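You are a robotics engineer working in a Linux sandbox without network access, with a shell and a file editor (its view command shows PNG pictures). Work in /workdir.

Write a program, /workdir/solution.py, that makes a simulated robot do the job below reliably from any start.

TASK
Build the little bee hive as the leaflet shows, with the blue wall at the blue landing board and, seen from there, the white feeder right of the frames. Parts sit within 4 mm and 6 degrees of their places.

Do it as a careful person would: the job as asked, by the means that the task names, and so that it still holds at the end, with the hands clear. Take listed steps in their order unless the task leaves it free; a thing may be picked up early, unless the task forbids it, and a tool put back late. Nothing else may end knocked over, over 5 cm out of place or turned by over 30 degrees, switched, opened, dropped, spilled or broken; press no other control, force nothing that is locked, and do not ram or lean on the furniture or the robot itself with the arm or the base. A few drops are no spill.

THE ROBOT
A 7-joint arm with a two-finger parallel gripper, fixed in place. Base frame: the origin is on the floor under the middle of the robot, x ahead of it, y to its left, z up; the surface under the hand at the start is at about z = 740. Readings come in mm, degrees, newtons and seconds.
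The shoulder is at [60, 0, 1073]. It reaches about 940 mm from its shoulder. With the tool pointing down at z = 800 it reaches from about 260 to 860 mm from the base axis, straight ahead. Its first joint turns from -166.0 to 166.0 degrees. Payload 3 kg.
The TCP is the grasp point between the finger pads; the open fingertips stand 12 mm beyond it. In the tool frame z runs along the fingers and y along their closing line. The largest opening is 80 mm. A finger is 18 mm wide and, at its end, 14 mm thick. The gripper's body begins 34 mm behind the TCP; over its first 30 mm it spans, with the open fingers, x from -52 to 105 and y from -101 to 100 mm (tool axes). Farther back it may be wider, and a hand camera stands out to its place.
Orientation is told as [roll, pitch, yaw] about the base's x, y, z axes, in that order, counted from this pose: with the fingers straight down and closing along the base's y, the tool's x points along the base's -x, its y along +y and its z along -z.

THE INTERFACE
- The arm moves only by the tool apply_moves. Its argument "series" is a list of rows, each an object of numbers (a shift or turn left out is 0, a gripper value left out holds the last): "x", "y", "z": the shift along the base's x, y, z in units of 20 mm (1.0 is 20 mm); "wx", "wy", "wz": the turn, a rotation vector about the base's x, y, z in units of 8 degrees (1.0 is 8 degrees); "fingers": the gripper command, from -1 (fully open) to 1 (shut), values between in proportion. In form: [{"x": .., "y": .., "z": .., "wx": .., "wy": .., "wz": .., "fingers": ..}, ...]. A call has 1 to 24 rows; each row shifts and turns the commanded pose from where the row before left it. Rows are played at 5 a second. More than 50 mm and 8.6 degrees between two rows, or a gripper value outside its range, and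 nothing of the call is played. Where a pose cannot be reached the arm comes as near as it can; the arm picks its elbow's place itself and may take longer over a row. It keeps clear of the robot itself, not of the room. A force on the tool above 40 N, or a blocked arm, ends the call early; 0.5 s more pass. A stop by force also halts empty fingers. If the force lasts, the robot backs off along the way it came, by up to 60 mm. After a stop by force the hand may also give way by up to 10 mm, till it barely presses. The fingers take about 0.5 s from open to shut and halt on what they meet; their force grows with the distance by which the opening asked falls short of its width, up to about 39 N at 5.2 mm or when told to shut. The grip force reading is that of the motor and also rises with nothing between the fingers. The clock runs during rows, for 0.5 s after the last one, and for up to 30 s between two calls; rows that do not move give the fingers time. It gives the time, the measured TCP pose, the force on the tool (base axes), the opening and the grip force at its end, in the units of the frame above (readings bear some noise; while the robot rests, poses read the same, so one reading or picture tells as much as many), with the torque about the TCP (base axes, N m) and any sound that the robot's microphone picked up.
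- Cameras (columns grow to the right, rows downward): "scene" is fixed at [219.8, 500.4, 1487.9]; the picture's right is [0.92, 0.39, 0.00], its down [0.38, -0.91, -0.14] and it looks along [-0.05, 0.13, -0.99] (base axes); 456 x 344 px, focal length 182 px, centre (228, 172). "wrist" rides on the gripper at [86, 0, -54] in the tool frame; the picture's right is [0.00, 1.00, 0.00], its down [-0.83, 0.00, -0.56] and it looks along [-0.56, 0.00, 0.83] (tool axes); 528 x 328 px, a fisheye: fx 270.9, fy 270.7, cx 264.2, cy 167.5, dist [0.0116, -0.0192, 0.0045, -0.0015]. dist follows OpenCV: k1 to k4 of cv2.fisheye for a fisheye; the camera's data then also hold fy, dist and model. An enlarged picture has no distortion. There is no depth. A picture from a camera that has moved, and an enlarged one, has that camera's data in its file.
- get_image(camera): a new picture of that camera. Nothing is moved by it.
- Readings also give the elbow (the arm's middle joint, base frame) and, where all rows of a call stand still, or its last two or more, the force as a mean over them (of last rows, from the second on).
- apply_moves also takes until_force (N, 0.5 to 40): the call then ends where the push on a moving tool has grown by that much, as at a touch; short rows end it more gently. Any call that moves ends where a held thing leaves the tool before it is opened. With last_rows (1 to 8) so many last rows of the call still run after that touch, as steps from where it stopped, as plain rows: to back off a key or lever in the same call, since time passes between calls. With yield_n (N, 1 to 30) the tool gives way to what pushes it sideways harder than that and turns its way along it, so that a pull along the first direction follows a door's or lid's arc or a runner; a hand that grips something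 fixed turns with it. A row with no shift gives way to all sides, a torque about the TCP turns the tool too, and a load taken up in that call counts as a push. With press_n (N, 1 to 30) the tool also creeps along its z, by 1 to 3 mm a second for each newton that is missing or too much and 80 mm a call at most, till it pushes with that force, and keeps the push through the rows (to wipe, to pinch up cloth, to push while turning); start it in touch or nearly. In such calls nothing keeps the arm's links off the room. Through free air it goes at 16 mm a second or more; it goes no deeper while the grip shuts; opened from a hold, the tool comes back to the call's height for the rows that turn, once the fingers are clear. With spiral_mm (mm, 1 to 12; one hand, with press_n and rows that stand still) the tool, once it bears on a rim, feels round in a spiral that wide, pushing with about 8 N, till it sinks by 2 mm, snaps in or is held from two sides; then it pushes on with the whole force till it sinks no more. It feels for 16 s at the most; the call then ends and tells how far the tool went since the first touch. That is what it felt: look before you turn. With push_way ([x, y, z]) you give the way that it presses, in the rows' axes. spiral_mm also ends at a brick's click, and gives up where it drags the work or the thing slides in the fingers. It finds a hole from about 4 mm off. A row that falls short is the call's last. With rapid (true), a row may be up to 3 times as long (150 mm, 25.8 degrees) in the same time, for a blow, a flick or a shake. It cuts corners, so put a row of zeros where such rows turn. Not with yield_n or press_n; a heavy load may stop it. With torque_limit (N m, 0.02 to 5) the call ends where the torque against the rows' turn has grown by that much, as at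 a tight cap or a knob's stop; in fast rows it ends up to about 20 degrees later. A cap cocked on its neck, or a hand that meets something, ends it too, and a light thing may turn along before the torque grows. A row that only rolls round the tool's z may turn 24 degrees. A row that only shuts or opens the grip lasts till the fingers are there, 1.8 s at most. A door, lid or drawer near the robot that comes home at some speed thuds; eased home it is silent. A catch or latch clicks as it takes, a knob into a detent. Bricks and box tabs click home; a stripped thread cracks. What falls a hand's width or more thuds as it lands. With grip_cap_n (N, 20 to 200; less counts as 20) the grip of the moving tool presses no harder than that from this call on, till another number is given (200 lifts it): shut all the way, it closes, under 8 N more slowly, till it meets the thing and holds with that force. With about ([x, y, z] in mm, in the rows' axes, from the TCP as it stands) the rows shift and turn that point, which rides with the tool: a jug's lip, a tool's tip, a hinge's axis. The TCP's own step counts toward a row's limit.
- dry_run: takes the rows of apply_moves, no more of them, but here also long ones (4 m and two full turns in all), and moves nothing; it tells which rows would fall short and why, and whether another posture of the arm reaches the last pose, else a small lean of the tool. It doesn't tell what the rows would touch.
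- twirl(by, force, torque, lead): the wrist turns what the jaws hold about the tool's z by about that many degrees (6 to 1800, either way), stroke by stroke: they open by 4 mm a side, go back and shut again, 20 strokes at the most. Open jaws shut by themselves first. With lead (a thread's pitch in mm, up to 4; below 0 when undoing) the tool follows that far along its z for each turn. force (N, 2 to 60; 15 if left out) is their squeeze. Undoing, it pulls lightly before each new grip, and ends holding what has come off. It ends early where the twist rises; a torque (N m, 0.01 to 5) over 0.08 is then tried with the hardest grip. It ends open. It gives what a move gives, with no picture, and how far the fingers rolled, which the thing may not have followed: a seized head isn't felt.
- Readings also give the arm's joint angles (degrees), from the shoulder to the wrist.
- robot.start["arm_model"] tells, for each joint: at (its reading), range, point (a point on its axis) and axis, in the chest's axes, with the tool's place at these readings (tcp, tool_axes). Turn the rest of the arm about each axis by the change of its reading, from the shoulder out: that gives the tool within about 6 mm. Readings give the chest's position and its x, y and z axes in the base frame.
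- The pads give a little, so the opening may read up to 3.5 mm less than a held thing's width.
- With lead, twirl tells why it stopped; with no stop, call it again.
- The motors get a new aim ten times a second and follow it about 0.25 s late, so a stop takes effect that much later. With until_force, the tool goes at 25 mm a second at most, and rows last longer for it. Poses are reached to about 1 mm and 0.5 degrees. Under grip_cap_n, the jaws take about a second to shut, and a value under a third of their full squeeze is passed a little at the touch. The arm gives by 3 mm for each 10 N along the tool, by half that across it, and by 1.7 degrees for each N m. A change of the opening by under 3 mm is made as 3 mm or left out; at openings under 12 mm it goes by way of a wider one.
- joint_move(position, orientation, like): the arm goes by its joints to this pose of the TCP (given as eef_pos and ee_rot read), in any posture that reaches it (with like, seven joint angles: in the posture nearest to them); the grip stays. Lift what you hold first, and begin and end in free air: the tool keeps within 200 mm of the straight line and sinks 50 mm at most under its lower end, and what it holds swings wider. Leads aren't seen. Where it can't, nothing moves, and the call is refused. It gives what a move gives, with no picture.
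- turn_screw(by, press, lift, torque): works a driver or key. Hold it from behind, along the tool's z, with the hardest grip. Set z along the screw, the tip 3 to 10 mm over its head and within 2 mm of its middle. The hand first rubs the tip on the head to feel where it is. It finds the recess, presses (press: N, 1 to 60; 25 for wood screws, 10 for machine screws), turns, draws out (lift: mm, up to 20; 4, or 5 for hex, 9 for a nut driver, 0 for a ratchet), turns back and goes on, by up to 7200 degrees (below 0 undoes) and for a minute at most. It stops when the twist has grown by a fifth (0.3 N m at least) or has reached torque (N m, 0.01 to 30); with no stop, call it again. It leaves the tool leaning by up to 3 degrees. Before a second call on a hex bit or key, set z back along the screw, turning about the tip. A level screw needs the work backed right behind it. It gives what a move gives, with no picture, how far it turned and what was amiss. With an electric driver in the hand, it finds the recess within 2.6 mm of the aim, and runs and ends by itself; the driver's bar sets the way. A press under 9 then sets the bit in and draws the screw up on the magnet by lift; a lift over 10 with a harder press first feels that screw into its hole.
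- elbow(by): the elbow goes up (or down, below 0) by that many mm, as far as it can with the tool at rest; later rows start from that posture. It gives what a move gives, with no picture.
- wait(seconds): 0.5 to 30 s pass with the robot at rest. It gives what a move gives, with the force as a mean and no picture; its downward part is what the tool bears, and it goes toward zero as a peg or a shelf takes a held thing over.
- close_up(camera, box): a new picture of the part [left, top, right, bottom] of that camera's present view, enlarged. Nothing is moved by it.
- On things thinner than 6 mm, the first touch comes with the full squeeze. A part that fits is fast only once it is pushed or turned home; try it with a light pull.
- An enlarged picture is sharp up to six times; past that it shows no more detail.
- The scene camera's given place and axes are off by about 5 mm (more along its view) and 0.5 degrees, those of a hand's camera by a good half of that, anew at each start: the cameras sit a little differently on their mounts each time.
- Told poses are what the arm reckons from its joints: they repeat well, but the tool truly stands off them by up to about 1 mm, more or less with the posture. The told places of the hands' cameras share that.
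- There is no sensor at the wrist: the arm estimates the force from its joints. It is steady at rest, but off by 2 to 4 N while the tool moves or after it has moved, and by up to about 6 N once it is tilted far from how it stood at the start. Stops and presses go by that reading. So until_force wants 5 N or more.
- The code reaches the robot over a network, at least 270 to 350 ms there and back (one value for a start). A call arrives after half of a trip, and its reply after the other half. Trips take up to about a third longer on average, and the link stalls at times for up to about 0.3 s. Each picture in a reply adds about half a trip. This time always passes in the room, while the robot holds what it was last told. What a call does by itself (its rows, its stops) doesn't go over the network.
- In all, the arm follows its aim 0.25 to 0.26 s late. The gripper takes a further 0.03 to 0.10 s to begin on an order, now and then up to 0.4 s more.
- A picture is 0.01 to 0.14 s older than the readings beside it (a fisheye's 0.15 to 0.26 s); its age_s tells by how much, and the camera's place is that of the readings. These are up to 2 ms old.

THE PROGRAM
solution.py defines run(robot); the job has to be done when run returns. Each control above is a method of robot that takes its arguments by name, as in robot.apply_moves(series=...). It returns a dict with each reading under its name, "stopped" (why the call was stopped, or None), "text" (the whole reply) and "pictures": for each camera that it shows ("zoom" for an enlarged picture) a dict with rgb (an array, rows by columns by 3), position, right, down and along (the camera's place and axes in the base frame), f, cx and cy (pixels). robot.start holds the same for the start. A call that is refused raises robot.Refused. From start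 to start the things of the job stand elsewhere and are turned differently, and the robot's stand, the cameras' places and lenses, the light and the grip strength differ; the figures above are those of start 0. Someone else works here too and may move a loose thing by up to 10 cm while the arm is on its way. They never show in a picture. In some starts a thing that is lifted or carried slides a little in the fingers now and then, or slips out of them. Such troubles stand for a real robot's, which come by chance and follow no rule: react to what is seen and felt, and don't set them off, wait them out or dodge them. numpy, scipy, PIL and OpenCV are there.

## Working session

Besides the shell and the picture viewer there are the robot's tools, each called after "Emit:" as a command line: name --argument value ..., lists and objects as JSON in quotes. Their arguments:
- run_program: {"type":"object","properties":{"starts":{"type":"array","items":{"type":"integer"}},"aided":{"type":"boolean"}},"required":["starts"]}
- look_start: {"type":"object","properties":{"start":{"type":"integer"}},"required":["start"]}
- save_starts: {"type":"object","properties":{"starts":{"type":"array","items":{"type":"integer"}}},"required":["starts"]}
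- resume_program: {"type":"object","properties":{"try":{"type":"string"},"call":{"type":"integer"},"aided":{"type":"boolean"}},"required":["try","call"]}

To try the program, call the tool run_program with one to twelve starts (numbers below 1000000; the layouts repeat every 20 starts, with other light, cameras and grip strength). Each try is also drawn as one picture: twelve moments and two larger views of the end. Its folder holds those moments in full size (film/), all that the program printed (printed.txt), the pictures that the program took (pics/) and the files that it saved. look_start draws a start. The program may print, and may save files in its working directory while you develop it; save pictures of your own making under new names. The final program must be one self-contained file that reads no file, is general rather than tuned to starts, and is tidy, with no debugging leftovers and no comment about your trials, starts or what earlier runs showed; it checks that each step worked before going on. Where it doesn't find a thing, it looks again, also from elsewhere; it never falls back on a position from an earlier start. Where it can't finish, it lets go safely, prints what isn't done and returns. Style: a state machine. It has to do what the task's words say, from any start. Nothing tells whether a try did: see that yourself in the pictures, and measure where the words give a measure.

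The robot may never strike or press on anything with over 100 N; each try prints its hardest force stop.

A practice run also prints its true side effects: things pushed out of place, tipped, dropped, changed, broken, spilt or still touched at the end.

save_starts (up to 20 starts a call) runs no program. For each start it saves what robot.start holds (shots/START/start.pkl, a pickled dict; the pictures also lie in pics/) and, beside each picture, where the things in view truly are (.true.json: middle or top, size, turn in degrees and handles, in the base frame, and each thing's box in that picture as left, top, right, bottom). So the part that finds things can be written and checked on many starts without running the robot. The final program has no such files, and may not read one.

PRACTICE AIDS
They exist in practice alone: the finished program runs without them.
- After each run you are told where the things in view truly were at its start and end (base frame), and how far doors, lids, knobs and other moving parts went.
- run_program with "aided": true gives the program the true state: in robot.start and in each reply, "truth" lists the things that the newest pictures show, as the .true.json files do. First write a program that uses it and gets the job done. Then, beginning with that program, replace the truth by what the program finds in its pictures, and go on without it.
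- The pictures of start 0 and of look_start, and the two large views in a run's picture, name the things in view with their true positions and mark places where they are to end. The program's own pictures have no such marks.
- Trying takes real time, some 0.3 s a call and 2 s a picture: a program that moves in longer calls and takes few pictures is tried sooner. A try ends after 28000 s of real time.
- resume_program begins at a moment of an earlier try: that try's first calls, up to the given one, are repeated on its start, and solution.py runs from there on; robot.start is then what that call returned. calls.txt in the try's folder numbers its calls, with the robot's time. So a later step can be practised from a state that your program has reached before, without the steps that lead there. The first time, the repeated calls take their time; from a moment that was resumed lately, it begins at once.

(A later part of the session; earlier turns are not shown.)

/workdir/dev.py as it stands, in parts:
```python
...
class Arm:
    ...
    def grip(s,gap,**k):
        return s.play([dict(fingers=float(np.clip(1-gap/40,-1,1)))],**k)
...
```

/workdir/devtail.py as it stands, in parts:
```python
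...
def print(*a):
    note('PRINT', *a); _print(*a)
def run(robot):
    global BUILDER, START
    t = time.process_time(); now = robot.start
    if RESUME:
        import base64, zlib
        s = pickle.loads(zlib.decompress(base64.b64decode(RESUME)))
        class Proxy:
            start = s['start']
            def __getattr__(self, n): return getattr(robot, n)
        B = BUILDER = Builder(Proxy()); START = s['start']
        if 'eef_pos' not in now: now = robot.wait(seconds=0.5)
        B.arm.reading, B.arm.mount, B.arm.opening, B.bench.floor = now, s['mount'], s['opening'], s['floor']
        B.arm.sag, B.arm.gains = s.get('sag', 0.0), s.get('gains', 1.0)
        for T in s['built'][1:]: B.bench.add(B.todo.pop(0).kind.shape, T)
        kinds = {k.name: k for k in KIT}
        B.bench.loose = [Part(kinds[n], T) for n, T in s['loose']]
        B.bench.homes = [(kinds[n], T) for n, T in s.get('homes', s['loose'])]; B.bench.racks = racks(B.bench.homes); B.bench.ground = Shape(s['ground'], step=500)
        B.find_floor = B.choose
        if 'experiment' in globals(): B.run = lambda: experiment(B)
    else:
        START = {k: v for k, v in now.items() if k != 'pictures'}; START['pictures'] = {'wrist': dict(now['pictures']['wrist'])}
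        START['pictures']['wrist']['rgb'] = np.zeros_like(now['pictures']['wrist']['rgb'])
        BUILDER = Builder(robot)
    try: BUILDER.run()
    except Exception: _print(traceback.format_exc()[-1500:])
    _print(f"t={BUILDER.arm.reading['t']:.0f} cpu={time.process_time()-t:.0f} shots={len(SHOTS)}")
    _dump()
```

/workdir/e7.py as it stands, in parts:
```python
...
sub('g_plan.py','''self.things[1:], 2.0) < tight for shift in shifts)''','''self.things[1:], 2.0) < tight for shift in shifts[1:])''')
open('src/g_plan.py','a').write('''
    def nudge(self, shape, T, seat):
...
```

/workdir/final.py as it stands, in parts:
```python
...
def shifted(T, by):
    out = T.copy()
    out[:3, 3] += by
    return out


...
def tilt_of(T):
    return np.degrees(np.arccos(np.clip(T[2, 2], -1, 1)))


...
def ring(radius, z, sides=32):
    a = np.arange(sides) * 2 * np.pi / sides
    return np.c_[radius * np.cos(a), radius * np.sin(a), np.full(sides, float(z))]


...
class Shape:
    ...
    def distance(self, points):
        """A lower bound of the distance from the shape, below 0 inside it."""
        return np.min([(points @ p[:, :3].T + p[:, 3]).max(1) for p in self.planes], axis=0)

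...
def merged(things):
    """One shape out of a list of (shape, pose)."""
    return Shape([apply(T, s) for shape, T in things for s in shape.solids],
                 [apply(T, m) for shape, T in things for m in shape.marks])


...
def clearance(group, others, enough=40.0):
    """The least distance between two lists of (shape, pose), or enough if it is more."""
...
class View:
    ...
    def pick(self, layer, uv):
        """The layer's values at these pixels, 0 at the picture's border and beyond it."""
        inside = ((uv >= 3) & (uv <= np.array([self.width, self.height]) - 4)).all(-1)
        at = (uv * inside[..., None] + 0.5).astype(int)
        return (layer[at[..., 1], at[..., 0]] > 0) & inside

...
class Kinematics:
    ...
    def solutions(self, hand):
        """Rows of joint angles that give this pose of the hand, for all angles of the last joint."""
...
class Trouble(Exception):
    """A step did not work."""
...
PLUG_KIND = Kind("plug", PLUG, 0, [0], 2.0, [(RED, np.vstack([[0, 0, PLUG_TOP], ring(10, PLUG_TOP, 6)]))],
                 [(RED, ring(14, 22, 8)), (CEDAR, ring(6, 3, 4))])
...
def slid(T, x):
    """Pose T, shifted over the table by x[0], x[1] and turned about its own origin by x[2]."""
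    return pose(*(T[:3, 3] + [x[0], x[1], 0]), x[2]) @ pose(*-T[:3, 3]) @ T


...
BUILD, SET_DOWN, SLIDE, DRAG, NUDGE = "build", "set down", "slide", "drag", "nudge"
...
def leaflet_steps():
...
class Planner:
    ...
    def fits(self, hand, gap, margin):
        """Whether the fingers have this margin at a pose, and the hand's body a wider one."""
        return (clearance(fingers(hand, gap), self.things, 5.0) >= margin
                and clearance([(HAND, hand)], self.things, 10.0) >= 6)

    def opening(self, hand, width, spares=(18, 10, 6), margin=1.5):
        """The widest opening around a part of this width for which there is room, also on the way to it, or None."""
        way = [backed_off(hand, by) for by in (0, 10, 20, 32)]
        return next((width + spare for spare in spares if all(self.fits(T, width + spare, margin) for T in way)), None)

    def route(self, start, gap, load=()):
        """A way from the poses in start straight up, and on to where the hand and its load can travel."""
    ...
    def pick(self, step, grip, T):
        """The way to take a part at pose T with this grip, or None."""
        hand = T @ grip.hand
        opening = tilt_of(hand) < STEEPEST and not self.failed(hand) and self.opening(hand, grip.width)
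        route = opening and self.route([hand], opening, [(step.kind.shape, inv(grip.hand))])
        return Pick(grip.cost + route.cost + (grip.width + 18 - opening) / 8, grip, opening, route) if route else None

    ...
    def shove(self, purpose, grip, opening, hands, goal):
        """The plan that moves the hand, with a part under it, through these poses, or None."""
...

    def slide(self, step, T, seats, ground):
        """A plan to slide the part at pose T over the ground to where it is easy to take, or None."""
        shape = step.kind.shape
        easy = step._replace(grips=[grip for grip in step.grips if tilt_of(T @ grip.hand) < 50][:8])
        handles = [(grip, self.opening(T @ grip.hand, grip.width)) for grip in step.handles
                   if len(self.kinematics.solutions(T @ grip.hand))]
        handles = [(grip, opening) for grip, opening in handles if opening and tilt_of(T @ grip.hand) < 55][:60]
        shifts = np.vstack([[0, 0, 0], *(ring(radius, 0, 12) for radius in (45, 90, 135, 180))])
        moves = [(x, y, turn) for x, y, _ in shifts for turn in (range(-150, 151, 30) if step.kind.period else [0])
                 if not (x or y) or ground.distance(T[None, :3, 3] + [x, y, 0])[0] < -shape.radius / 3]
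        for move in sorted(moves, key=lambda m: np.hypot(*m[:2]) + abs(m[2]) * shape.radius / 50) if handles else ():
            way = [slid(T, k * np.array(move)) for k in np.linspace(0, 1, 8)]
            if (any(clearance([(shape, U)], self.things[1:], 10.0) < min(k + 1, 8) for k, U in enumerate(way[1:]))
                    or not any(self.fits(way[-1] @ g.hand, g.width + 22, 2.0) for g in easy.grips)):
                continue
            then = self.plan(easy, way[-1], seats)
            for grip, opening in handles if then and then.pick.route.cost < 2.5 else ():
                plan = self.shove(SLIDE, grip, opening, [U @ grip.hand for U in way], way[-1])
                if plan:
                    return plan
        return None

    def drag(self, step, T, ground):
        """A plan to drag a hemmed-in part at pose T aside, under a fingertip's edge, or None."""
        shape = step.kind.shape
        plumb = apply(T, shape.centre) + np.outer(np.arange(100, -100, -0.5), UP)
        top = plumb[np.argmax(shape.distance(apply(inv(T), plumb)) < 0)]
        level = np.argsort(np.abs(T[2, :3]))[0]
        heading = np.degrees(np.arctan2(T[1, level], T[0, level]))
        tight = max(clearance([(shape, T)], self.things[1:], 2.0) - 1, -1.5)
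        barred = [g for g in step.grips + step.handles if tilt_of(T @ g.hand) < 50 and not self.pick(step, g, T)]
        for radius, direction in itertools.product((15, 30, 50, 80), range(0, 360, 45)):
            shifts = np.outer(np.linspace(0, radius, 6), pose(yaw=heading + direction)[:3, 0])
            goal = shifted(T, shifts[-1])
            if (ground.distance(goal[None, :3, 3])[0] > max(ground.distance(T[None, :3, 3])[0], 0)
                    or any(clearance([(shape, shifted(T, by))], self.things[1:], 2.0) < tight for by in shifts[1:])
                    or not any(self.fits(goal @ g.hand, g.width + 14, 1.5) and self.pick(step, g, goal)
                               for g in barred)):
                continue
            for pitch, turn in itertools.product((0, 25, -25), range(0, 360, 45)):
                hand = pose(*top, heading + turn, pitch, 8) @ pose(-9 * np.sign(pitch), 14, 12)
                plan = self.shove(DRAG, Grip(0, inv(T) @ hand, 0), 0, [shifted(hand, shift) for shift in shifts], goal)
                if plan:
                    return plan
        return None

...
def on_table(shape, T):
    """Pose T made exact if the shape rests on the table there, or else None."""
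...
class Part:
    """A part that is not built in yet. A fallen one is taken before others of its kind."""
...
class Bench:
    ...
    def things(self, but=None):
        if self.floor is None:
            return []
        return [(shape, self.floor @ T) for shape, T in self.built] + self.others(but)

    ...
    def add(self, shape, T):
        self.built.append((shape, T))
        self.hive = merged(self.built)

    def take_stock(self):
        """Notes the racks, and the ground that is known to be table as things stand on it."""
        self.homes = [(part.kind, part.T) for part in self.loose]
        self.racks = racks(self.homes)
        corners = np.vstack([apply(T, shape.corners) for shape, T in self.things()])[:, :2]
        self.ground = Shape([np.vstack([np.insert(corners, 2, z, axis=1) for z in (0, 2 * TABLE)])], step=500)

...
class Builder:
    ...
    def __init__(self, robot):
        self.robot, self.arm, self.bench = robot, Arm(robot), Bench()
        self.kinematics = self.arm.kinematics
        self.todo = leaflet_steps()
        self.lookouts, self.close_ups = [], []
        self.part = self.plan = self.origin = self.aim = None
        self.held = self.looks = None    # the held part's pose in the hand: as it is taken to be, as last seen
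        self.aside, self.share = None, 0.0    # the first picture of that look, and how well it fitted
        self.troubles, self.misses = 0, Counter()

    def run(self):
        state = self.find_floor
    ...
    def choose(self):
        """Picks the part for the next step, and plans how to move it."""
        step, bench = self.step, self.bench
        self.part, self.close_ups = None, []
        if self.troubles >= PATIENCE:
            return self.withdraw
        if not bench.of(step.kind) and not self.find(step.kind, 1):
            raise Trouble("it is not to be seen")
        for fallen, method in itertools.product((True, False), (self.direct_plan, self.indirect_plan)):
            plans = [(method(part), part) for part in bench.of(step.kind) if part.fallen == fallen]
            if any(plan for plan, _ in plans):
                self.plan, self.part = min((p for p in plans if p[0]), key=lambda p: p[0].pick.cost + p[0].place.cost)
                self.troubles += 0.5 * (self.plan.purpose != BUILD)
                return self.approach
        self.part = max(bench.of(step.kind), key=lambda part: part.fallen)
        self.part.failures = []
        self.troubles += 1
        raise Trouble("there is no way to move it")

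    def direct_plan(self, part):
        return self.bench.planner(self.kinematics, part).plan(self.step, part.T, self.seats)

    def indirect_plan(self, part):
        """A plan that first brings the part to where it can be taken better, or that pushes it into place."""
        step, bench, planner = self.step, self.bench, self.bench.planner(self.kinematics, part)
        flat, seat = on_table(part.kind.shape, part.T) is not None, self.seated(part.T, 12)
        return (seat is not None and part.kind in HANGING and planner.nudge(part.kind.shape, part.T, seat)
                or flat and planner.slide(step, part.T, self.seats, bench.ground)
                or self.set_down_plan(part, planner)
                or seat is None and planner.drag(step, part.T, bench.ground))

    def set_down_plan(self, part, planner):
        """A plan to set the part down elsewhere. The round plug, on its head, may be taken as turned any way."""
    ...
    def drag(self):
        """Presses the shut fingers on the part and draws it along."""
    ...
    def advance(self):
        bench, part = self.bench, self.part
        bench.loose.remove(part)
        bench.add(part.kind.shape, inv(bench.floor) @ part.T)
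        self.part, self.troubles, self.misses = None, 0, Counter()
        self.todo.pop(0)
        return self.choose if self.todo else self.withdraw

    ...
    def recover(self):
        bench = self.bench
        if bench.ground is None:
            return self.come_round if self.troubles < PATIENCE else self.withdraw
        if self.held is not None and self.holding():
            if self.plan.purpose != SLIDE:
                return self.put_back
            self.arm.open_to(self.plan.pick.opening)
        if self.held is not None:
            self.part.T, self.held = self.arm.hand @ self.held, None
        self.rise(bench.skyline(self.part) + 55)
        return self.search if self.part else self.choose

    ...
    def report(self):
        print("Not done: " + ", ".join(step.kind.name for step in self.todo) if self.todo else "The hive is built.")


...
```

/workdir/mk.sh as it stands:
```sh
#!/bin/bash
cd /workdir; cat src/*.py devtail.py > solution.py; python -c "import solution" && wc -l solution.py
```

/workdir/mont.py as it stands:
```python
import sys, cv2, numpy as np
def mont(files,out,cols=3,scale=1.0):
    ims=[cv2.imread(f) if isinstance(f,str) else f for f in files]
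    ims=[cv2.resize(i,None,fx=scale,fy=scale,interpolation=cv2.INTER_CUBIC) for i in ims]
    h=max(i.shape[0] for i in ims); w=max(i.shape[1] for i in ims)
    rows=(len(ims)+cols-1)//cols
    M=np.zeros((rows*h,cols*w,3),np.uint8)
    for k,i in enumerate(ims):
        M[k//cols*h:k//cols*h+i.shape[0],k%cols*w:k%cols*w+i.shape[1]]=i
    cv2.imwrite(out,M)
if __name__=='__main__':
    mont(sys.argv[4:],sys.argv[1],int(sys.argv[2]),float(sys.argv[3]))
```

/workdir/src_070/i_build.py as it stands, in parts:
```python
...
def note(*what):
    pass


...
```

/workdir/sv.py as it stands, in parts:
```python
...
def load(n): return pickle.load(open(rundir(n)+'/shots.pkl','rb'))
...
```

```bash
cd /workdir && sed -n 1,328p src/f_find.py | grep -nE "^def |^class |^[A-Z_]+ = " ; sed -n '/^def locate/,/^def hunt/p' src/f_find.py; sed -n '/^def hunt/,/^def [a-z_]*(/p' src/f_find.py | head -70
```

```text
6:CEDAR = (10, 38, 0.28, 0.9, 0.25, 1.0)
7:BLUE = (198, 250, 0.14, 1.0, 0.15, 1.0)
8:DARK = (0, 38, 0.2, 0.9, 0.05, 0.66)
9:PINE = (30, 68, 0.06, 0.58, 0.5, 1.0)
10:COMB = (24, 52, 0.5, 1.0, 0.12, 1.0)
11:WHITE = (-30, 330, 0.0, 0.27, 0.55, 1.0)
12:YELLOW = (39, 66, 0.33, 1.0, 0.4, 1.0)
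13:RED = (-18, 14, 0.27, 1.0, 0.25, 1.0)
14:GREEN = (78, 140, 0.22, 1.0, 0.15, 1.0)
15:GLARE = (-30, 330, 0.0, 0.3, 0.95, 1.0)
19:SHANK = lattice([0], (15, 17, 19), (20, 23, 26))
22:class Kind:
53:TEETH = lattice((-18, -86, -54, 18, 54, 86), [0], [103])
54:LONG_WALL = lattice((0, -84, 84, -42, 42), [0], (52, 20, 84))
55:FLOOR_KIND = Kind("floor board", FLOOR, 360, [0], 7.0,
58:POST_KIND = Kind("post", POST, 360, [BOARD], 1.6, [(DARK, lattice((2, 9), (2, 9), [104]))],
60:END_KIND = Kind("end wall", END_WALL, 180, [6], 2.5, [(CEDAR, lattice((0, -28, 28, -55, 55), [0], [104]))],
62:BACK_KIND = Kind("notched wall", BACK_WALL, 180, [6], 2.5, [(CEDAR, TEETH)], [(CEDAR, LONG_WALL)])
63:BLUE_KIND = Kind("blue wall", BLUE_WALL, 180, [6], 2.5, [(BLUE, TEETH)], [(BLUE, LONG_WALL)])
64:BLOCK_KIND = Kind("entrance block", BLOCK, 360, [0], 2.0, [(YELLOW, lattice((0, -23, 23), [-6], [22]))],
66:FRAME_KIND = Kind("frame", FRAME, 180, [101.4], 3.0, [(PINE, lattice((0, -35, 35, -70, 70), (-4, 4), [0]))],
68:FEEDER_KIND = Kind("feeder", FEEDER, 180, [101.4, 87.5], 3.0, [(WHITE, lattice((-62, -71, 62, 71), (-4, 4), [0]))],
71:CROWN_KIND = Kind("crown board", CROWN, 180, [0], 6.0,
73:PLUG_KIND = Kind("plug", PLUG, 0, [0], 2.0, [(RED, np.vstack([[0, 0, PLUG_TOP], ring(10, PLUG_TOP, 6)]))],
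75:ROOF_KIND = Kind("roof", ROOF, 180, [0], 7.0, [(GREEN, lattice((0, -60, 60, -118, 118), (-88, 88), [39])),
77:KIT = {ROOF_KIND: 1, CROWN_KIND: 1, BLUE_KIND: 1, BACK_KIND: 1, END_KIND: 2, FEEDER_KIND: 1, FRAME_KIND: 4,
81:def candidates(view, kind, rest, centre, span, keep):
121:def alike(kind, A, B, within):
129:def slid(T, x):
134:def nudged(shape, T, x):
140:def refine(views, kind, T, things=(), reaches=(6, 4, 3, 2), lift=0.01, tilt=0.01):
147:def belief(views, kind, T, things=()):
162:def overlaps(shape, T, things):
168:def locate(views, kind, centre, span, things=(), count=1):
184:def calibrate(views, floor):
195:def fit_in_hand(view, shape, held, down, search=True):
225:class Cloud:
249:def edge_scores(views, shape, i, R, t, blur):
266:def hunt(views, kind, centre, span, things):
323:def flips(kind):
def locate(views, kind, centre, span, things=(), count=1):
    """Up to count things of a kind within span of the centre, as (belief, pose), the likeliest first."""
    tried, rated = [], []
    for view, rest in itertools.product(views, kind.rests):
        for T in candidates(view, kind, rest, centre, span, count + 2):
            if not any(alike(kind, T, U, 2 * kind.step) for U in tried) and not overlaps(kind.shape, T, things):
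                U = refine(views, kind, refine([view], kind, T, things, (6, 3)), things, (4, 3, 2))
                tried += [T, U]
                rated.append((belief(views, kind, U, things), U))
    found = []
    for rating, T in sorted(rated, key=lambda r: -r[0]):
        if len(found) < count and not overlaps(kind.shape, T, [*things, *((kind.shape, U) for _, U in found)]):
            found.append((rating, T))
    return found


def calibrate(views, floor):
    """From pictures of the floor board: the camera's true place on its mount, the arm's sag, the board's pose."""
    def layout(x):
        for view in views:
            view.remount(pose(*x[3:9]), x[9])
        return [(view, FLOOR, slid(floor, x)) for view in views]

    x = adjust(layout, [8, 8, 2, 4, 4, 8, 0.5, 0.5, 0.5, 0.6], (14, 10, 7, 5, 3, 2, 2))[0]
    return pose(*x[3:9]), x[9], slid(floor, x)


def fit_in_hand(view, shape, held, down, search=True):
    """A held thing's pose in the hand's frame, and the share of its edges that were found.

    It may have slid from the pose `held` along down, and swung between the pads. In the search for
    that, the less likely a pose is, the better it has to fit.
    """
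    def fit(T):
        x, share, _ = adjust(lambda x: [(view, shape, pose(*x) @ T)], [2, 0.7, 2, 0.3, 1.0, 0.3], (6, 4, 3, 2, 2))
        return pose(*x) @ T, share

    def best_of(slides, turns, across, keep):
        poses = [shifted(pose(pitch=turn * min(60 / shape.radius, 2)) @ held, slide * down)
                 for slide in slides for turn in turns]
        shifts = lattice(np.arange(-2, 2.1, 0.8), np.arange(-across, across + 0.1, 0.8), np.arange(-1.6, 1.7, 0.8))
        starts = sweep([view], shape, poses, shifts @ [down, np.cross(down, [0, 1, 0]), [0, 1, 0]], 0.6, keep=keep)
        return max(map(fit, starts), key=lambda f: f[1], default=(held, 0))

    down = unit(down * [1, 0, 1])
    best, share = max(fit(held), best_of([0], [0], 1.6, 3), key=lambda f: f[1])
    depths = np.arange(0, 25, 4.8)
    for slides, turns, across, margin in ((depths, [0], 1.6, 0.04), (depths, range(-10, 11), 6.4, 0.15)):
        if search and share + margin < 0.95:
            T, found = best_of(slides, turns, across, 6)
            if found > share + margin:
                best, share = T, found
    return best, share


# ---------------------------------------------------------------- finding a part however it lies

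class Cloud:
    """For each cell of a box over the table, how likely the pictures make it that a colour is there."""
    CELL = 5.0

    def __init__(self, views, colour, centre, span, things):
        self.corner = np.r_[centre[:2] - span, TABLE - self.CELL / 2]
        self.size = (np.array([2 * span, 2 * span, 260]) / self.CELL).astype(int)
        places = self.corner + self.CELL * np.indices(self.size).reshape(3, -1).T
        shown = np.array([view.coloured(colour, view.project(places)) for view in views])
        cells = np.flatnonzero((shown.sum(0) >= 2) & (places[:, 2] > TABLE))
        for shape, T in things:
            cells = cells[shape.distance(apply(inv(T), places[cells])) > 0]
        points = places[cells]
        seen = np.array([view.inside(view.project(points)) & view.unhidden(points, things) for view in views])
        votes = np.sum(seen & shown[:, cells], axis=0)
        self.likely = np.zeros(len(places))
        self.likely[cells] = ((votes + 0.5) / (seen.sum(0) + 1)) ** 2
        self.places = places[self.likely > 0.55]

    def at(self, points):
        cell = np.clip(((points - self.corner) / self.CELL + 0.5).astype(int), 0, self.size - 1)
        return self.likely[np.ravel_multi_index(np.moveaxis(cell, -1, 0), self.size)]


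def edge_scores(views, shape, i, R, t, blur):
    """The mean contrast along the shape's edge points i, for each of many poses (R, t)."""
    total, count = np.zeros((2, len(R)))
    points, tangents = (np.einsum("nij,mj->nmi", R, v[i]) for v in (shape.points, shape.tangents))
    points += t[:, None]
    for view in views:
        eye = np.einsum("nji,nj->ni", R, view.eye - t)
        facing = [eye @ n[i].T > np.sum(n[i] * shape.points[i], axis=1) for n in (shape.n1, shape.n2)]
        uv = view.project(points)
        along = unit(view.project(points + tangents) - uv)
        contrast = view.contrast(uv, along[..., ::-1] * [1, -1], round(blur * view.scale(t.mean(0)) + 0.5))
        visible = (facing[0] | facing[1]) & view.inside(uv)
        total += np.sum(np.sqrt(np.minimum(contrast, 0.3)) * visible, axis=1)
        count += visible.sum(1)
    return total / (count + len(i) / 4)


def hunt(views, kind, centre, span, things):
def hunt(views, kind, centre, span, things):
    """The likeliest pose of a thing that lies anyhow within span of the centre, as (belief, pose).

    Random poses are sifted by colour, then climb by their edges, and the best are fitted.
    """
    shape, random = kind.shape, np.random.default_rng(0)
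    clouds = [(Cloud(views, colour, centre, span, things), points) for colour, points in kind.body]
    anchors, anchor = clouds[0][0].places, kind.body[0][1][0]
    if not len(anchors):
        return 0.0, None

    def colours(R, t):
        return np.mean([cloud.at(np.einsum("nij,mj->nmi", R, points) + t[:, None]).mean(1)
                        for cloud, points in clouds], axis=0)

    def scores(R, t, blur):
        sunk = np.maximum(TABLE - 3 - (R[:, 2] @ shape.corners.T).min(1) - t[:, 2], 0)
        return edge_scores(views, shape, edge, R, t, blur) * np.sqrt(colours(R, t)) * np.exp(-sunk / 20)

    def best(values, count, R, t):
        order = np.argsort(-values)[:count]
        return R[order], t[order]

    sharp = np.flatnonzero(shape.sharp)
    edge = random.choice(sharp[shape.outermost(shape.points[sharp])], 48, replace=False)
    square = Rotation.create_group("O").as_matrix()
    found = []
    for batch in range(24):
        R = (spin(UP, random.uniform(0, 90, 60000)) @ random.choice(square, 60000) if batch % 3 == 0
             else Rotation.random(60000, random).as_matrix())
        t = random.choice(anchors, len(R)) - R @ anchor
        R, t = best(colours(R, t), 2500, R, t)
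        found.append(best(scores(R, t, 4.0), 14, R, t))
    R, t = map(np.concatenate, zip(*found))
    for size in (5.0, 4.0, 3.0, 3.0, 2.0, 2.0, 1.3, 1.0):
        jitter = random.normal(0, size, (len(R), 40, 6)) * random.random((len(R), 40, 1))
        jitter[:, 0] = 0
        turns = Rotation.from_rotvec(jitter[..., 3:].reshape(-1, 3) * 1.5 / shape.radius).as_matrix()
        middles = (t + R @ shape.centre)[:, None] + jitter[..., :3]
        R = turns @ np.repeat(R, 40, axis=0)
        t = middles.reshape(-1, 3) - R @ shape.centre
        values = scores(R, t, 0.7 * size).reshape(-1, 40)
        chosen = values.argmax(1) + 40 * np.arange(len(values))
        R, t = best(values.max(1), int(0.85 * len(values)), R[chosen], t[chosen])

    def fit(T):
        T = refine(views, kind, T, things, (6, 4, 3, 2), 5, 5)
        return belief(views, kind, T, things) * (not overlaps(shape, T, things)), T

    poses = []
    for T in (np.vstack([np.c_[r, p], [0, 0, 0, 1]]) for r, p in zip(R, t)):
        if len(poses) < 10 and all(separation(shape, T, U) > 12 for U in poses):
            poses.append(T)
    fits = sorted(map(fit, poses), key=lambda f: -f[0])
    return max(fits + [fit(T @ flip) for _, T in fits[:2] for flip in flips(kind)], key=lambda f: f[0])


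def flips(kind):
```

```bash
cd /workdir && for d in runs/0{07,08,10,11,12,14,18,19,20,22,25,31,34,36,44,55,62,63,70}_*; do if grep -qE "left the tool|slipped" $d/printed.txt; then echo "$(basename $d): $(grep -E 'left the tool|slipped|Not done|is built' $d/printed.txt | sed -E 's/: the arm was stopped: stopped in row ([0-9]+).*/ r\1/; s/: the arm was stopped: the held.*/ JOINT/; s/: it slipped.*/ SLIP/; s/Not done: ([a-z ]+).*/FAIL(\1)/; s/The hive is built./ok/' | tr '\n' ',')"; fi; done
```

```text
010_start18: end wall r4,FAIL(end wall),
010_start7: frame r10,FAIL(frame),
011_start13: post r3,FAIL(post),
011_start2: frame r5,FAIL(frame),
018_start41: post JOINT,FAIL(end wall),
019_start45: notched wall r4,frame r4,ok,
019_start48: post r4,ok,
020_start49: entrance block r4,FAIL(entrance block),
020_start56: frame r3,ok,
020_start58: frame r4,FAIL(frame),
020_start59: end wall r1,entrance block r4,FAIL(entrance block),
022_start70: frame r4,crown board r6,FAIL(crown board),
025_start61: frame r4,ok,
025_start63: feeder r4,feeder SLIP,ok,
025_start64: blue wall r5,ok,
031_start111: feeder JOINT,ok,
031_start114: crown board r3,crown board r5,ok,
031_start115: post r4,ok,
031_start116: entrance block r4,entrance block r8,entrance block JOINT,FAIL(entrance block),
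034_start200: end wall r8,crown board r4,ok,
034_start207: frame r5,ok,
034_start208: entrance block r4,crown board r4,ok,
034_start209: frame r5,ok,
034_start210: end wall r8,ok,
034_start211: blue wall r4,frame r4,ok,
036_start212: post r3,FAIL(post),
036_start213: post r3,ok,
036_start215: end wall r4,frame r4,crown board r4,ok,
044_start225: frame r4,ok,
044_start229: blue wall r7,entrance block r4,roof r8,ok,
044_start235: feeder r4,ok,
044_start236: frame JOINT,ok,
055_start237: plug r7,plug r9,plug r9,FAIL(plug),
055_start241: frame SLIP,ok,
055_start242: entrance block JOINT,frame r6,feeder JOINT,ok,
055_start244: end wall r7,ok,
055_start246: post r11,ok,
062_start244: frame r4,frame r4,crown board r4,ok,
063_start249: post r4,blue wall r4,frame r4,ok,
063_start250: frame JOINT,ok,
063_start254: notched wall r4,ok,
063_start255: plug JOINT,FAIL(plug),
070_start261: crown board r5,ok,
070_start266: crown board r6,roof r4,ok,
070_start270: plug r3,FAIL(plug),
```

```bash
cd /workdir && python - <<'E'
def sub(p,old,new):
    s=open(p).read(); assert s.count(old)==1,(p,old,s.count(old)); open(p,'w').write(s.replace(old,new))
p='src/g_plan.py'
s=open(p).read()
a=s.index('    def slide(self, step, T, seats, ground):'); b=s.index('    def drag(self, step, T, ground):')
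s=s[:a]+'''    def holds(self, handles, T):
        """The grips, each with its opening, by which a part at pose T can be slid."""
        holds = [(grip, self.opening(T @ grip.hand, grip.width)) for grip in handles
                 if len(self.kinematics.solutions(T @ grip.hand))]
        return [(grip, opening) for grip, opening in holds if opening and tilt_of(T @ grip.hand) < 55][:60]

    def free_way(self, shape, T, move):
        """The poses of a shape that slides from T by the move, or None if something is in its way."""
        way = [slid(T, k * np.array(move)) for k in np.linspace(0, 1, 8)]
        free = all(clearance([(shape, U)], self.things[1:], 10.0) >= min(k + 1, 8) for k, U in enumerate(way[1:]))
        return way if free else None

    def slide_along(self, way, holds):
        plans = (self.shove(SLIDE, grip, opening, [T @ grip.hand for T in way], way[-1]) for grip, opening in holds)
        return next(filter(None, plans), None)

    def slide(self, step, T, seats, ground):
        """A plan to slide the part at pose T over the ground to where it is easy to take, or None."""
        shape, holds = step.kind.shape, self.holds(step.handles, T)
        easy = step._replace(grips=[grip for grip in step.grips if tilt_of(T @ grip.hand) < 50][:8])
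        shifts = np.vstack([[0, 0, 0], *(ring(radius, 0, 12) for radius in (45, 90, 135, 180))])
        moves = [(x, y, turn) for x, y, _ in shifts for turn in (range(-150, 151, 30) if step.kind.period else [0])
                 if not (x or y) or ground.distance(T[None, :3, 3] + [x, y, 0])[0] < -shape.radius / 3]
        for move in sorted(moves, key=lambda m: np.hypot(*m[:2]) + abs(m[2]) * shape.radius / 50) if holds else ():
            way = self.free_way(shape, T, move)
            if way and any(self.fits(way[-1] @ g.hand, g.width + 22, 2.0) for g in easy.grips):
                then = self.plan(easy, way[-1], seats)
                plan = then and then.pick.route.cost < 2.5 and self.slide_along(way, holds)
                if plan:
                    return plan
        return None

    def slide_off(self, step, T, thing, ground):
        """A plan to slide the part at pose T away from a thing, but no farther from the robot, or None."""
        def room(shift):
            return clearance([(shape, shifted(T, shift))], [thing], 140.0) - np.linalg.norm(shift) / 10

        shape, holds = step.kind.shape, self.holds(step.grips + step.handles, T)
        outward = (T[:3, 3] - self.kinematics.shoulder) * [1, 1, 0]
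        shifts = np.vstack([ring(radius, 0, 24) for radius in (50, 100, 150, 200, 250)])
        shifts = shifts[(np.linalg.norm(outward + shifts, axis=1) < max(np.linalg.norm(outward), 650))
                        & (ground.distance(T[:3, 3] + shifts) < -shape.radius / 3)]
        for shift in sorted(shifts, key=room, reverse=True):
            way = room(shift) > room(0 * shift) + 20 and self.free_way(shape, T, shift)
            plan = way and self.slide_along(way, holds)
            if plan:
                return plan
        return None

'''+s[b:]
open(p,'w').write(s)

p='src/h_bench.py'
sub(p,'''    def take_stock(self):
''','''    def loosen(self, kind):
        """Counts the part that was built in last, which is of this kind, as loose again, and returns it."""
        self.loose.append(Part(kind, self.floor @ self.built.pop()[1]))
        self.hive = merged(self.built)
        return self.loose[-1]

    def crowding(self, part):
        """The other loose parts that lie on the table near this one, the nearest first."""
        gaps = {other: clearance([(other.kind.shape, other.T)], [(part.kind.shape, part.T)], 110.0)
                for other in self.loose if other is not part and on_table(other.kind.shape, other.T) is not None}
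        return sorted((other for other in gaps if gaps[other] < 110), key=gaps.get)

    def take_stock(self):
''')
p='src/i_build.py'
sub(p,'''        self.todo = leaflet_steps()
''','''        self.todo, self.done = leaflet_steps(), []
''')
sub(p,'''        self.troubles, self.misses = 0, Counter()

    def run(self):''','''        self.troubles, self.misses, self.dropped = 0, Counter(), False

    def run(self):''')
sub(p,'''        self.part.failures = []
        self.troubles += 1
        raise Trouble("there is no way to move it")
''','''        self.part.failures = []
        self.troubles += 1
        return self.make_room

    def make_room(self):
        """Slides a loose part away that may keep the hand from the one that is needed."""
        bench, needed = self.bench, self.part
        for part in bench.crowding(needed):
            step = next(step for step in self.todo if step.kind is part.kind)
            planner = bench.planner(self.kinematics, part)
            plan = planner.slide_off(step, part.T, (needed.kind.shape, needed.T), bench.ground)
            if plan:
                print(f"{part.kind.name}: it is in the way")
                self.plan, self.part = plan, part
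                return self.approach
        raise Trouble("there is no way to move it")
''')
sub(p,'''        self.part, self.troubles, self.misses = None, 0, Counter()
        self.todo.pop(0)
''','''        self.part, self.troubles, self.misses, self.dropped = None, 0, Counter(), False
        self.done.append(self.todo.pop(0))
''')
sub(p,'''            self.part.T, self.held = self.arm.hand @ self.held, None
            note("dropped from"''','''            self.part.T, self.held, self.dropped = self.arm.hand @ self.held, None, True
            note("dropped from"''')
sub(p,'''        self.troubles += 0.5
        return self.choose

    # ---- ends
''','''        self.troubles += 0.5
        return self.reopen if self.dropped and self.step.kind is PLUG_KIND else self.choose

    def reopen(self):
        """Goes back to check on the crown board, which only lies on the hive, as the falling plug may have hit it."""
        self.todo.insert(0, self.done.pop())
        self.part = self.bench.loosen(self.step.kind)
        return self.search

    # ---- ends
''')
sub('devtail.py',"for T in s['built'][1:]: B.bench.add(B.todo.pop(0).kind.shape, T)","for T in s['built'][1:]: B.done.append(B.todo.pop(0)); B.bench.add(B.done[-1].kind.shape, T)")
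E
python fin.py; awk 'length>120' final.py; sed -n '/^def merged/,/^$/p' src/*.py; sed -n '/^def slid/,/^$/p' src/f_find.py; cat t95.py | head -60; cat dev.py | head -20; ls -la *.pkl
```

```text
2204 lines
def merged(things):
    """One shape out of a list of (shape, pose)."""
    return Shape([apply(T, s) for shape, T in things for s in shape.solids],
                 [apply(T, m) for shape, T in things for m in shape.marks])

def slid(T, x):
    """Pose T, shifted over the table by x[0], x[1] and turned about its own origin by x[2]."""
    return pose(*(T[:3, 3] + [x[0], x[1], 0]), x[2]) @ pose(*-T[:3, 3]) @ T

from sv import *
import multiprocessing as mp, time
new=Planner.opening
def old(self, hand, width, spares=(18, 10, 6), margin=1.5):
    return next((width + spare for spare in spares if self.fits(hand, width + spare, margin)), None)
def job(f):
    out=[]
    try: SN=pickle.load(open(f,'rb'))
    except Exception: return out
    for s in SN:
        if s['left']==0 or 'homes' not in s: continue
        K=Kinematics(s['start']); B=Bench(); B.floor=s['floor']; todo=list(STEPS)
        for T in s['built'][1:]: B.add(todo.pop(0).kind.shape,T)
        B.loose=[Part(KINDS[n],T) for n,T in s['loose']]; B.homes=[(KINDS[n],T) for n,T in s['homes']]; B.racks=racks(B.homes)
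        st=todo[0]; r=[]
        for fn in (old,new):
            Planner.opening=fn; t=time.time()
            P=[B.planner(K,p).plan(st,p.T,[B.floor@x for x in st.seats]) for p in B.of(st.kind)]; P=[p for p in P if p]
            p=min(P,key=lambda p:p.pick.cost+p.place.cost) if P else None
            r.append((p and (round(p.pick.cost+p.place.cost,2),p.pick.opening,round(tilt_of(p.pick.grip.hand))),time.time()-t))
        out.append((f.split('/')[1],s['left'],st.kind.name,r))
    return out
F=[f for f in sorted(glob.glob('runs/*/snaps.pkl')) if int(f.split('/')[1][:3])>=22]
with mp.Pool() as pool: R=sum(pool.map(job,F,1),[])
print(len(R),'times',np.sum([[x[1] for x in r[3]] for r in R],0))
for r in R:
    if r[3][0][0]!=r[3][1][0]: print(r[:3],r[3][0][0],r[3][1][0])
import numpy as np, cv2, time, pickle
from scipy.spatial.transform import Rotation as Rot
R0=np.diag([-1.,1,-1])
def rpy2R(rpy): return Rot.from_euler('xyz',rpy,degrees=True).as_matrix()@R0
def R2rpy(R): return Rot.from_matrix(R@R0).as_euler('xyz',degrees=True)
def ori(yaw,pitch=0,roll=0): return rpy2R([roll,pitch,yaw])
CAM_P=np.array([86.,0,-54]); CAM_A=np.array([-0.5629,0,0.8265])
class Arm:
    def __init__(s,robot):
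        s.r=robot; s.last=robot.start; s.f=-1; s.log=[]
    @property
    def p(s): return np.array(s.last['eef_pos'],float)
    @property
    def R(s): return rpy2R(s.last['ee_rot'])
    def play(s,rows,**k):
        t=time.time()
        s.last=s.r.apply_moves(series=rows,**k)
        return s.last
    def rows(s,p,R,step=40,rstep=8,rv=None):
        d=np.array(p,float)-s.p
-rw-r--r-- 1 agent agent   804147 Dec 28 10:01 cases.pkl
-rw-r--r-- 1 agent agent     9398 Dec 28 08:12 extra.pkl
-rw-r--r-- 1 agent agent   272057 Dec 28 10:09 inhand.pkl
-rw-r--r-- 1 agent agent     3795 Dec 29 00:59 mc_block.pkl
-rw-r--r-- 1 agent agent 10694135 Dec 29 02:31 mc_last.pkl
-rw-r--r-- 1 agent agent    10157 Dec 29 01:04 mc_plug.pkl
-rw-r--r-- 1 agent agent    21619 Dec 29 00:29 mc_post0.pkl
-rw-r--r-- 1 agent agent    22454 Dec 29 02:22 mc_post1.pkl
-rw-r--r-- 1 agent agent      440 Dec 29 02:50 plug.pkl
```

```bash
cd /workdir && cat sv.py; grep -l "mc_plug\|mc_last\|'mc_'\|mc_{" t*.py; python - <<'E'
import pickle
s=pickle.load(open('/workdir/shots/254/start.pkl','rb')); print(s.keys())
import glob,json
print(glob.glob('/workdir/shots/254/*')+glob.glob('/workdir/shots/254/pics/*'))
E
nproc
```

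```text
from tools import *
KINDS={k.name:k for k in KIT}; STEPS=leaflet_steps()
def rundir(n): return sorted(glob.glob(f'/workdir/runs/{n}*'))[0]
def load(n): return pickle.load(open(rundir(n)+'/shots.pkl','rb'))
def mkview(s):
    T=s['told']; v=View(dict(rgb=cv2.imdecode(s['jpg'],1),right=T[:3,0],down=T[:3,1],along=T[:3,2],position=T[:3,3],f=s['f'],cx=s['c'][0]+PIXEL_CENTRE,cy=s['c'][1]+PIXEL_CENTRE),s['mount'],s.get('sag',0.0),s.get('gains',1.0)); v.ride(s['hand'],s['gap']); return v
def kind_of(s): return KINDS[s['kind']] if s.get('kind') else STEPS[len(STEPS)-s['left']].kind
def hive_of(s): return [(sh,s['floor']@T) for sh,T in zip([FLOOR]+[t.kind.shape for t in STEPS],s['built'])]
def show(s,i='',over=True,k=1):
    v=mkview(s); items=[]
    if over and s['floor'] is not None:
        items=hive_of(s)
        if s['held'] is not None: items.append((kind_of(s).shape,v.hand@s['held']))
        elif s['part'] is not None: items.append((kind_of(s).shape,s['part']))
    im=draw(v,items,items,k); cv2.putText(im,f"{i} {s['name']} {kind_of(s).name}",(4,14),0,0.5,(0,255,255),1); return im
if __name__=='__main__':
    S=load(sys.argv[1]); idx=eval(sys.argv[2]); cols=int(sys.argv[3]); sc=float(sys.argv[4]); over=len(sys.argv)<6
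    mont([show(S[i],i,over) for i in idx if i<len(S)],'pics/m.png',cols,sc)
t73.py
t75.py
t76.py
t77.py
dict_keys(['stopped', 'text', 't', 'eef_pos', 'ee_rot', 'ft_force', 'torque', 'finger_gap', 'finger_force', 'joint angles', 'elbow', 'chest position', 'chest axes', 'pictures', 'arm_model'])
['/workdir/shots/254/start.pkl', '/workdir/shots/254/pics', '/workdir/shots/254/pics/000_wrist.true.json', '/workdir/shots/254/pics/000_scene.png', '/workdir/shots/254/pics/000_wrist.json', '/workdir/shots/254/pics/000_scene.json', '/workdir/shots/254/pics/000_scene.true.json', '/workdir/shots/254/pics/000_wrist.png']
2
```

```bash
cd /workdir && ./mk.sh && cat t75.py | head -50
```

```text
2299 solution.py
from t50 import *
name,left,lies=sys.argv[1],int(sys.argv[2]),eval(sys.argv[3])
runs=[r.split('/')[-1] for r in sorted(glob.glob('runs/031_*'))+sorted(glob.glob('runs/025_start6[1-8]'))]
out=[]
for run in runs:
  for roll,pitch in lies:
    try: B=snap(run,left,0)
    except IndexError: continue
    rng=np.random.default_rng(int(run.split('start')[1])*1000+int(roll)+7*pitch); part=B.bench.of(B.step.kind)[0]
    part.T=shifted(part.T,np.r_[rng.normal(0,45,2),0]); T=lying(B,part,roll,pitch,rng)
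    if T is not None: out.append((run,left,0,T,''))
pickle.dump(out,open(f'mc_{name}.pkl','wb')); print(len(out))
```

Emit:
run_program --starts '[270,255,237]'

```text
start 270: the program ran to its end; ended at 1149 s after 663 calls; force stops 0; side effects: none; picture: runs/076_start270/film.png
truly, at the start (base frame, mm): hive floor board middle [338.0, 458.0, 752.0], turned -4.0 degrees; corner post middle [260.0, 643.0, 807.0], turned 0.0 degrees; corner post middle [320.0, 643.0, 807.0], turned 90.0 degrees; corner post middle [380.0, 643.0, 807.0], turned 0.0 degrees; corner post middle [440.0, 643.0, 807.0], turned 90.0 degrees; end wall middle [70.0, 334.0, 798.0], turned 0.0 degrees; end wall middle [70.0, 380.0, 798.0], turned 0.0 degrees; notched wall middle [70.0, 426.0, 798.0], turned 0.0 degrees; entrance wall middle [70.0, 472.0, 798.0], turned 0.0 degrees; comb frame middle [-34.0, 603.0, 796.0], turned 0.0 degrees; comb frame middle [13.0, 603.0, 796.0], turned 0.0 degrees; comb frame middle [60.0, 603.0, 796.0], turned 0.0 degrees; comb frame middle [107.0, 603.0, 796.0], turned 0.0 degrees; syrup feeder middle [154.0, 603.0, 798.0], turned 0.0 degrees; entrance block middle [518.0, 384.0, 752.0], turned 145.0 degrees; crown board middle [726.0, 371.0, 751.0], turned -176.0 degrees
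truly, at the end (base frame, mm): hive floor board middle [337.0, 458.0, 752.0], turned -4.0 degrees; corner post middle [243.0, 546.0, 807.0], turned 86.0 degrees; corner post middle [233.0, 415.0, 808.0], turned 176.0 degrees; end wall middle [239.0, 481.0, 816.0], turned -94.0 degrees; hive roof middle [339.0, 473.0, 904.0], turned 175.0 degrees; leaflet middle [268.0, 796.0, 873.0], turned 1.0 degrees
post: it has moved
post: it has moved
blue wall: the arm was stopped: stopped in row 4: the held thing left the tool; the commanded pose is now the measured one
frame: the arm was stopped: stopped in row 6: the held thing left the tool; the commanded pose is now the measured one
The hive is built.
t=1148 cpu=117 shots=140

start 255: the program ran to its end; ended at 1348 s after 727 calls; force stops 0; side effects: none; picture: runs/076_start255/film.png
truly, at the start (base frame, mm): hive floor board middle [435.0, -418.0, 752.0], turned -93.0 degrees; corner post middle [593.0, -310.0, 807.0], turned -90.0 degrees; corner post middle [593.0, -370.0, 807.0], turned 0.0 degrees; corner post middle [593.0, -430.0, 807.0], turned -90.0 degrees; corner post middle [593.0, -490.0, 807.0], turned 0.0 degrees; end wall middle [284.0, -120.0, 798.0], turned -90.0 degrees; end wall middle [330.0, -120.0, 798.0], turned -90.0 degrees; notched wall middle [376.0, -120.0, 798.0], turned -90.0 degrees; entrance wall middle [422.0, -120.0, 798.0], turned -90.0 degrees; comb frame middle [553.0, -16.0, 796.0], turned -90.0 degrees; comb frame middle [553.0, -63.0, 796.0], turned -90.0 degrees; comb frame middle [553.0, -110.0, 796.0], turned -90.0 degrees; comb frame middle [553.0, -157.0, 796.0], turned -90.0 degrees; syrup feeder middle [675.0, -203.0, 784.0], turned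 -176.0 degrees; entrance block middle [236.0, -257.0, 752.0], turned 86.0 degrees; crown board middle [359.0, -702.0, 751.0], turned -80.0 degrees
truly, at the end (base frame, mm): hive floor board middle [434.0, -418.0, 752.0], turned -93.0 degrees; corner post middle [389.0, -315.0, 807.0], turned 87.0 degrees; corner post middle [521.0, -323.0, 807.0], turned -3.0 degrees; end wall middle [455.0, -319.0, 816.0], turned -3.0 degrees; hive roof middle [450.0, -421.0, 903.0], turned 86.0 degrees; leaflet middle [827.0, -380.0, 873.0], turned -90.0 degrees
feeder: the arm was stopped: stopped in row 4: the held thing left the tool; the commanded pose is now the measured one
crown board: it has moved
The hive is built.
t=1348 cpu=138 shots=157

start 237: the program ran to its end; ended at 1136 s after 642 calls; force stops 0; side effects: none; picture: runs/076_start237/film.png
truly, at the start (base frame, mm): hive floor board middle [558.0, 264.0, 752.0], turned -45.0 degrees; corner post middle [603.0, 448.0, 807.0], turned -45.0 degrees; corner post middle [646.0, 405.0, 807.0], turned 45.0 degrees; corner post middle [688.0, 363.0, 807.0], turned -45.0 degrees; corner post middle [730.0, 320.0, 807.0], turned 45.0 degrees; end wall middle [250.0, 363.0, 798.0], turned -45.0 degrees; end wall middle [283.0, 396.0, 798.0], turned -45.0 degrees; notched wall middle [315.0, 429.0, 798.0], turned -45.0 degrees; entrance wall middle [348.0, 461.0, 798.0], turned -45.0 degrees; comb frame middle [367.0, 627.0, 796.0], turned -45.0 degrees; comb frame middle [400.0, 594.0, 796.0], turned -45.0 degrees; comb frame middle [433.0, 561.0, 796.0], turned -45.0 degrees; comb frame middle [467.0, 528.0, 796.0], turned -45.0 degrees; syrup feeder middle [500.0, 494.0, 798.0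], turned -45.0 degrees; entrance block middle [344.0, 302.0, 752.0], turned 3.0 degrees; crown board middle [686.0, 26.0, 751.0], turned -44.0 degrees
truly, at the end (base frame, mm): hive floor board middle [558.0, 265.0, 752.0], turned -45.0 degrees; corner post middle [544.0, 393.0, 807.0], turned 45.0 degrees; corner post middle [451.0, 300.0, 807.0], turned 135.0 degrees; end wall middle [498.0, 347.0, 816.0], turned -135.0 degrees; hive roof middle [567.0, 275.0, 903.0], turned 134.0 degrees; leaflet middle [759.0, 574.0, 873.0], turned -44.0 degrees
crown board: it has moved
The hive is built.
t=1136 cpu=92 shots=131
```

```bash
cd /workdir && cp final_070.py solution.py; cat t50.py; cat tools.py | head -20; cat t76.py
```

```text
from snap import *
import time
def show(B):
    for part in B.bench.of(B.step.kind):
        t=time.time(); p=B.direct_plan(part); t1=time.time()
        q=None if p else B.indirect_plan(part)
        r=p or q
        print(part.kind.name, part.T[:3,3].round(), round(tilt_of(part.T)), 'direct' if p else '', f'{t1-t:.1f}s {time.time()-t1:.1f}s', None if not r else (r.purpose, round(r.pick.cost,1), round(r.place.cost,1), r.pick.grip.width, round(tilt_of(part.T@r.pick.grip.hand)), r.place.goal[:3,3].round(), round(tilt_of(r.place.goal))))
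if __name__=='__main__':
    show(snap('020_start49',9,-1))
    show(snap('020_start58',5,-1))
def chain(B,part,n=5):
    out=[]
    for _ in range(n):
        t=time.time(); r=B.direct_plan(part) or B.indirect_plan(part)
        if not r: out.append(f'NONE {time.time()-t:.0f}s'); break
        out.append(f"{r.purpose}[w{r.pick.grip.width:.0f} t{tilt_of(part.T@r.pick.grip.hand):.0f}>{tilt_of(r.place.goal@r.pick.grip.hand):.0f} {r.place.goal[:2,3].round()} lie{tilt_of(r.place.goal):.0f} {time.time()-t:.0f}s]")
        if r.purpose==BUILD: break
        part.T=r.place.goal
        if r.purpose==SET_DOWN:
            a=tilt_of(part.T); b={25:0,20:0,125:90,115:90}.get(round(a),a); U=part.T@pose(roll=b-a); part.T=shifted(U,(TABLE-heights([(part.kind.shape,U)])[0])*UP) if a!=b else part.T
    return ' '.join(out)
def plan_view(B,pts=(),k=0.6):
    im=np.full((int(1000*k),int(1900*k),3),255,np.uint8)
    f=lambda p:np.int32(np.c_[(950-p[:,1])*k,(900-p[:,0])*k])
    cv2.polylines(im,[cv2.convexHull(f(B.bench.ground.corners))],True,(0,200,0))
    for s,T in B.bench.things()+B.bench.racks:
        for so in s.solids: cv2.polylines(im,[cv2.convexHull(f(apply(T,so)))],True,(0,0,0))
    for p in pts: cv2.circle(im,tuple(map(int,f(np.array([p]))[0])),3,(0,0,255),-1)
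    cv2.circle(im,tuple(map(int,f(np.array([[60,0,0]]))[0])),10,(255,0,0),-1)
    return im
def lying(B,part,roll,pitch,rng):
    P=B.bench.planner(B.kinematics,part)
    for k in range(300):
        T=pose(*(part.T[:2,3]+rng.normal(0,20+k/3,2)),0,rng.uniform(0,360),pitch,roll); T=shifted(T,(TABLE-heights([(part.kind.shape,T)])[0])*UP)
        if clearance([(part.kind.shape,T)],P.things[1:],3)>1 and B.bench.ground.distance(T[None,:3,3])[0]<20 and not overlaps(part.kind.shape,T,P.things[1:]): return T
import pickle,glob,json,sys
for f in sorted(glob.glob('/workdir/src/[a-i]_*.py')): exec(compile(open(f).read(),f,'exec'))
from mont import mont
def draw(view,items,things=(),k=1,col=(0,255,255),im=None):
    if im is None: im=cv2.resize(np.ascontiguousarray(view.rgb[:,:,::-1]),None,fx=k,fy=k,interpolation=cv2.INTER_CUBIC)
    for shape,T in items:
        i,uv,n=view.edges(shape,T,things,most=3000)
        for p in (uv+0.5)*k-0.5: cv2.circle(im,(int(p[0]*16),int(p[1]*16)),10,col,-1,cv2.LINE_AA,4)
    return im
def ortho(view,T,x0,x1,y0,y1,res):
    X,Y=np.meshgrid(np.arange(x0,x1,res),np.arange(y1,y0,-res))
    uv=view.project(apply(T,np.dstack([X,Y,0*X])))
    return cv2.remap(np.ascontiguousarray(view.rgb[:,:,::-1]),uv.astype(np.float32),None,cv2.INTER_CUBIC)
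def grid(im,x0,x1,y0,y1,res,st=10):
    for x in np.arange(np.ceil(x0/st)*st,x1,st):
        u=int(round((x-x0)/res)); cv2.line(im,(u,0),(u,6),(0,255,255)); cv2.putText(im,str(int(x)),(u-8,18),0,0.35,(0,255,255))
        for y in np.arange(np.ceil(y0/st)*st,y1,st): cv2.circle(im,(u,int(round((y1-y)/res))),1,(255,255,0),-1)
    for y in np.arange(np.ceil(y0/st)*st,y1,st):
        v=int(round((y1-y)/res)); cv2.line(im,(0,v),(6,v),(0,255,255)); cv2.putText(im,str(int(y)),(8,v+4),0,0.35,(0,255,255))
    return im
import os; os.environ['PAT']='mc_plug.pkl'
from t73 import *
def one(i):
    s=''
    for a in (0,45,90,135):
        B,part=setup(C[i]); p=part.T[:3,3]; part.T=pose(*p,B.kinematics.azimuth(p)+a,0,180); r=story(B,part,6)
        s+=' | '+(str(len(re.findall(':',r))) if 'build' in r else '-')
    return i,s
for i,s in Pool(2).map(one,[i for i,c in enumerate(C) if tilt_of(c[3])>170],1): print(i,s)
```

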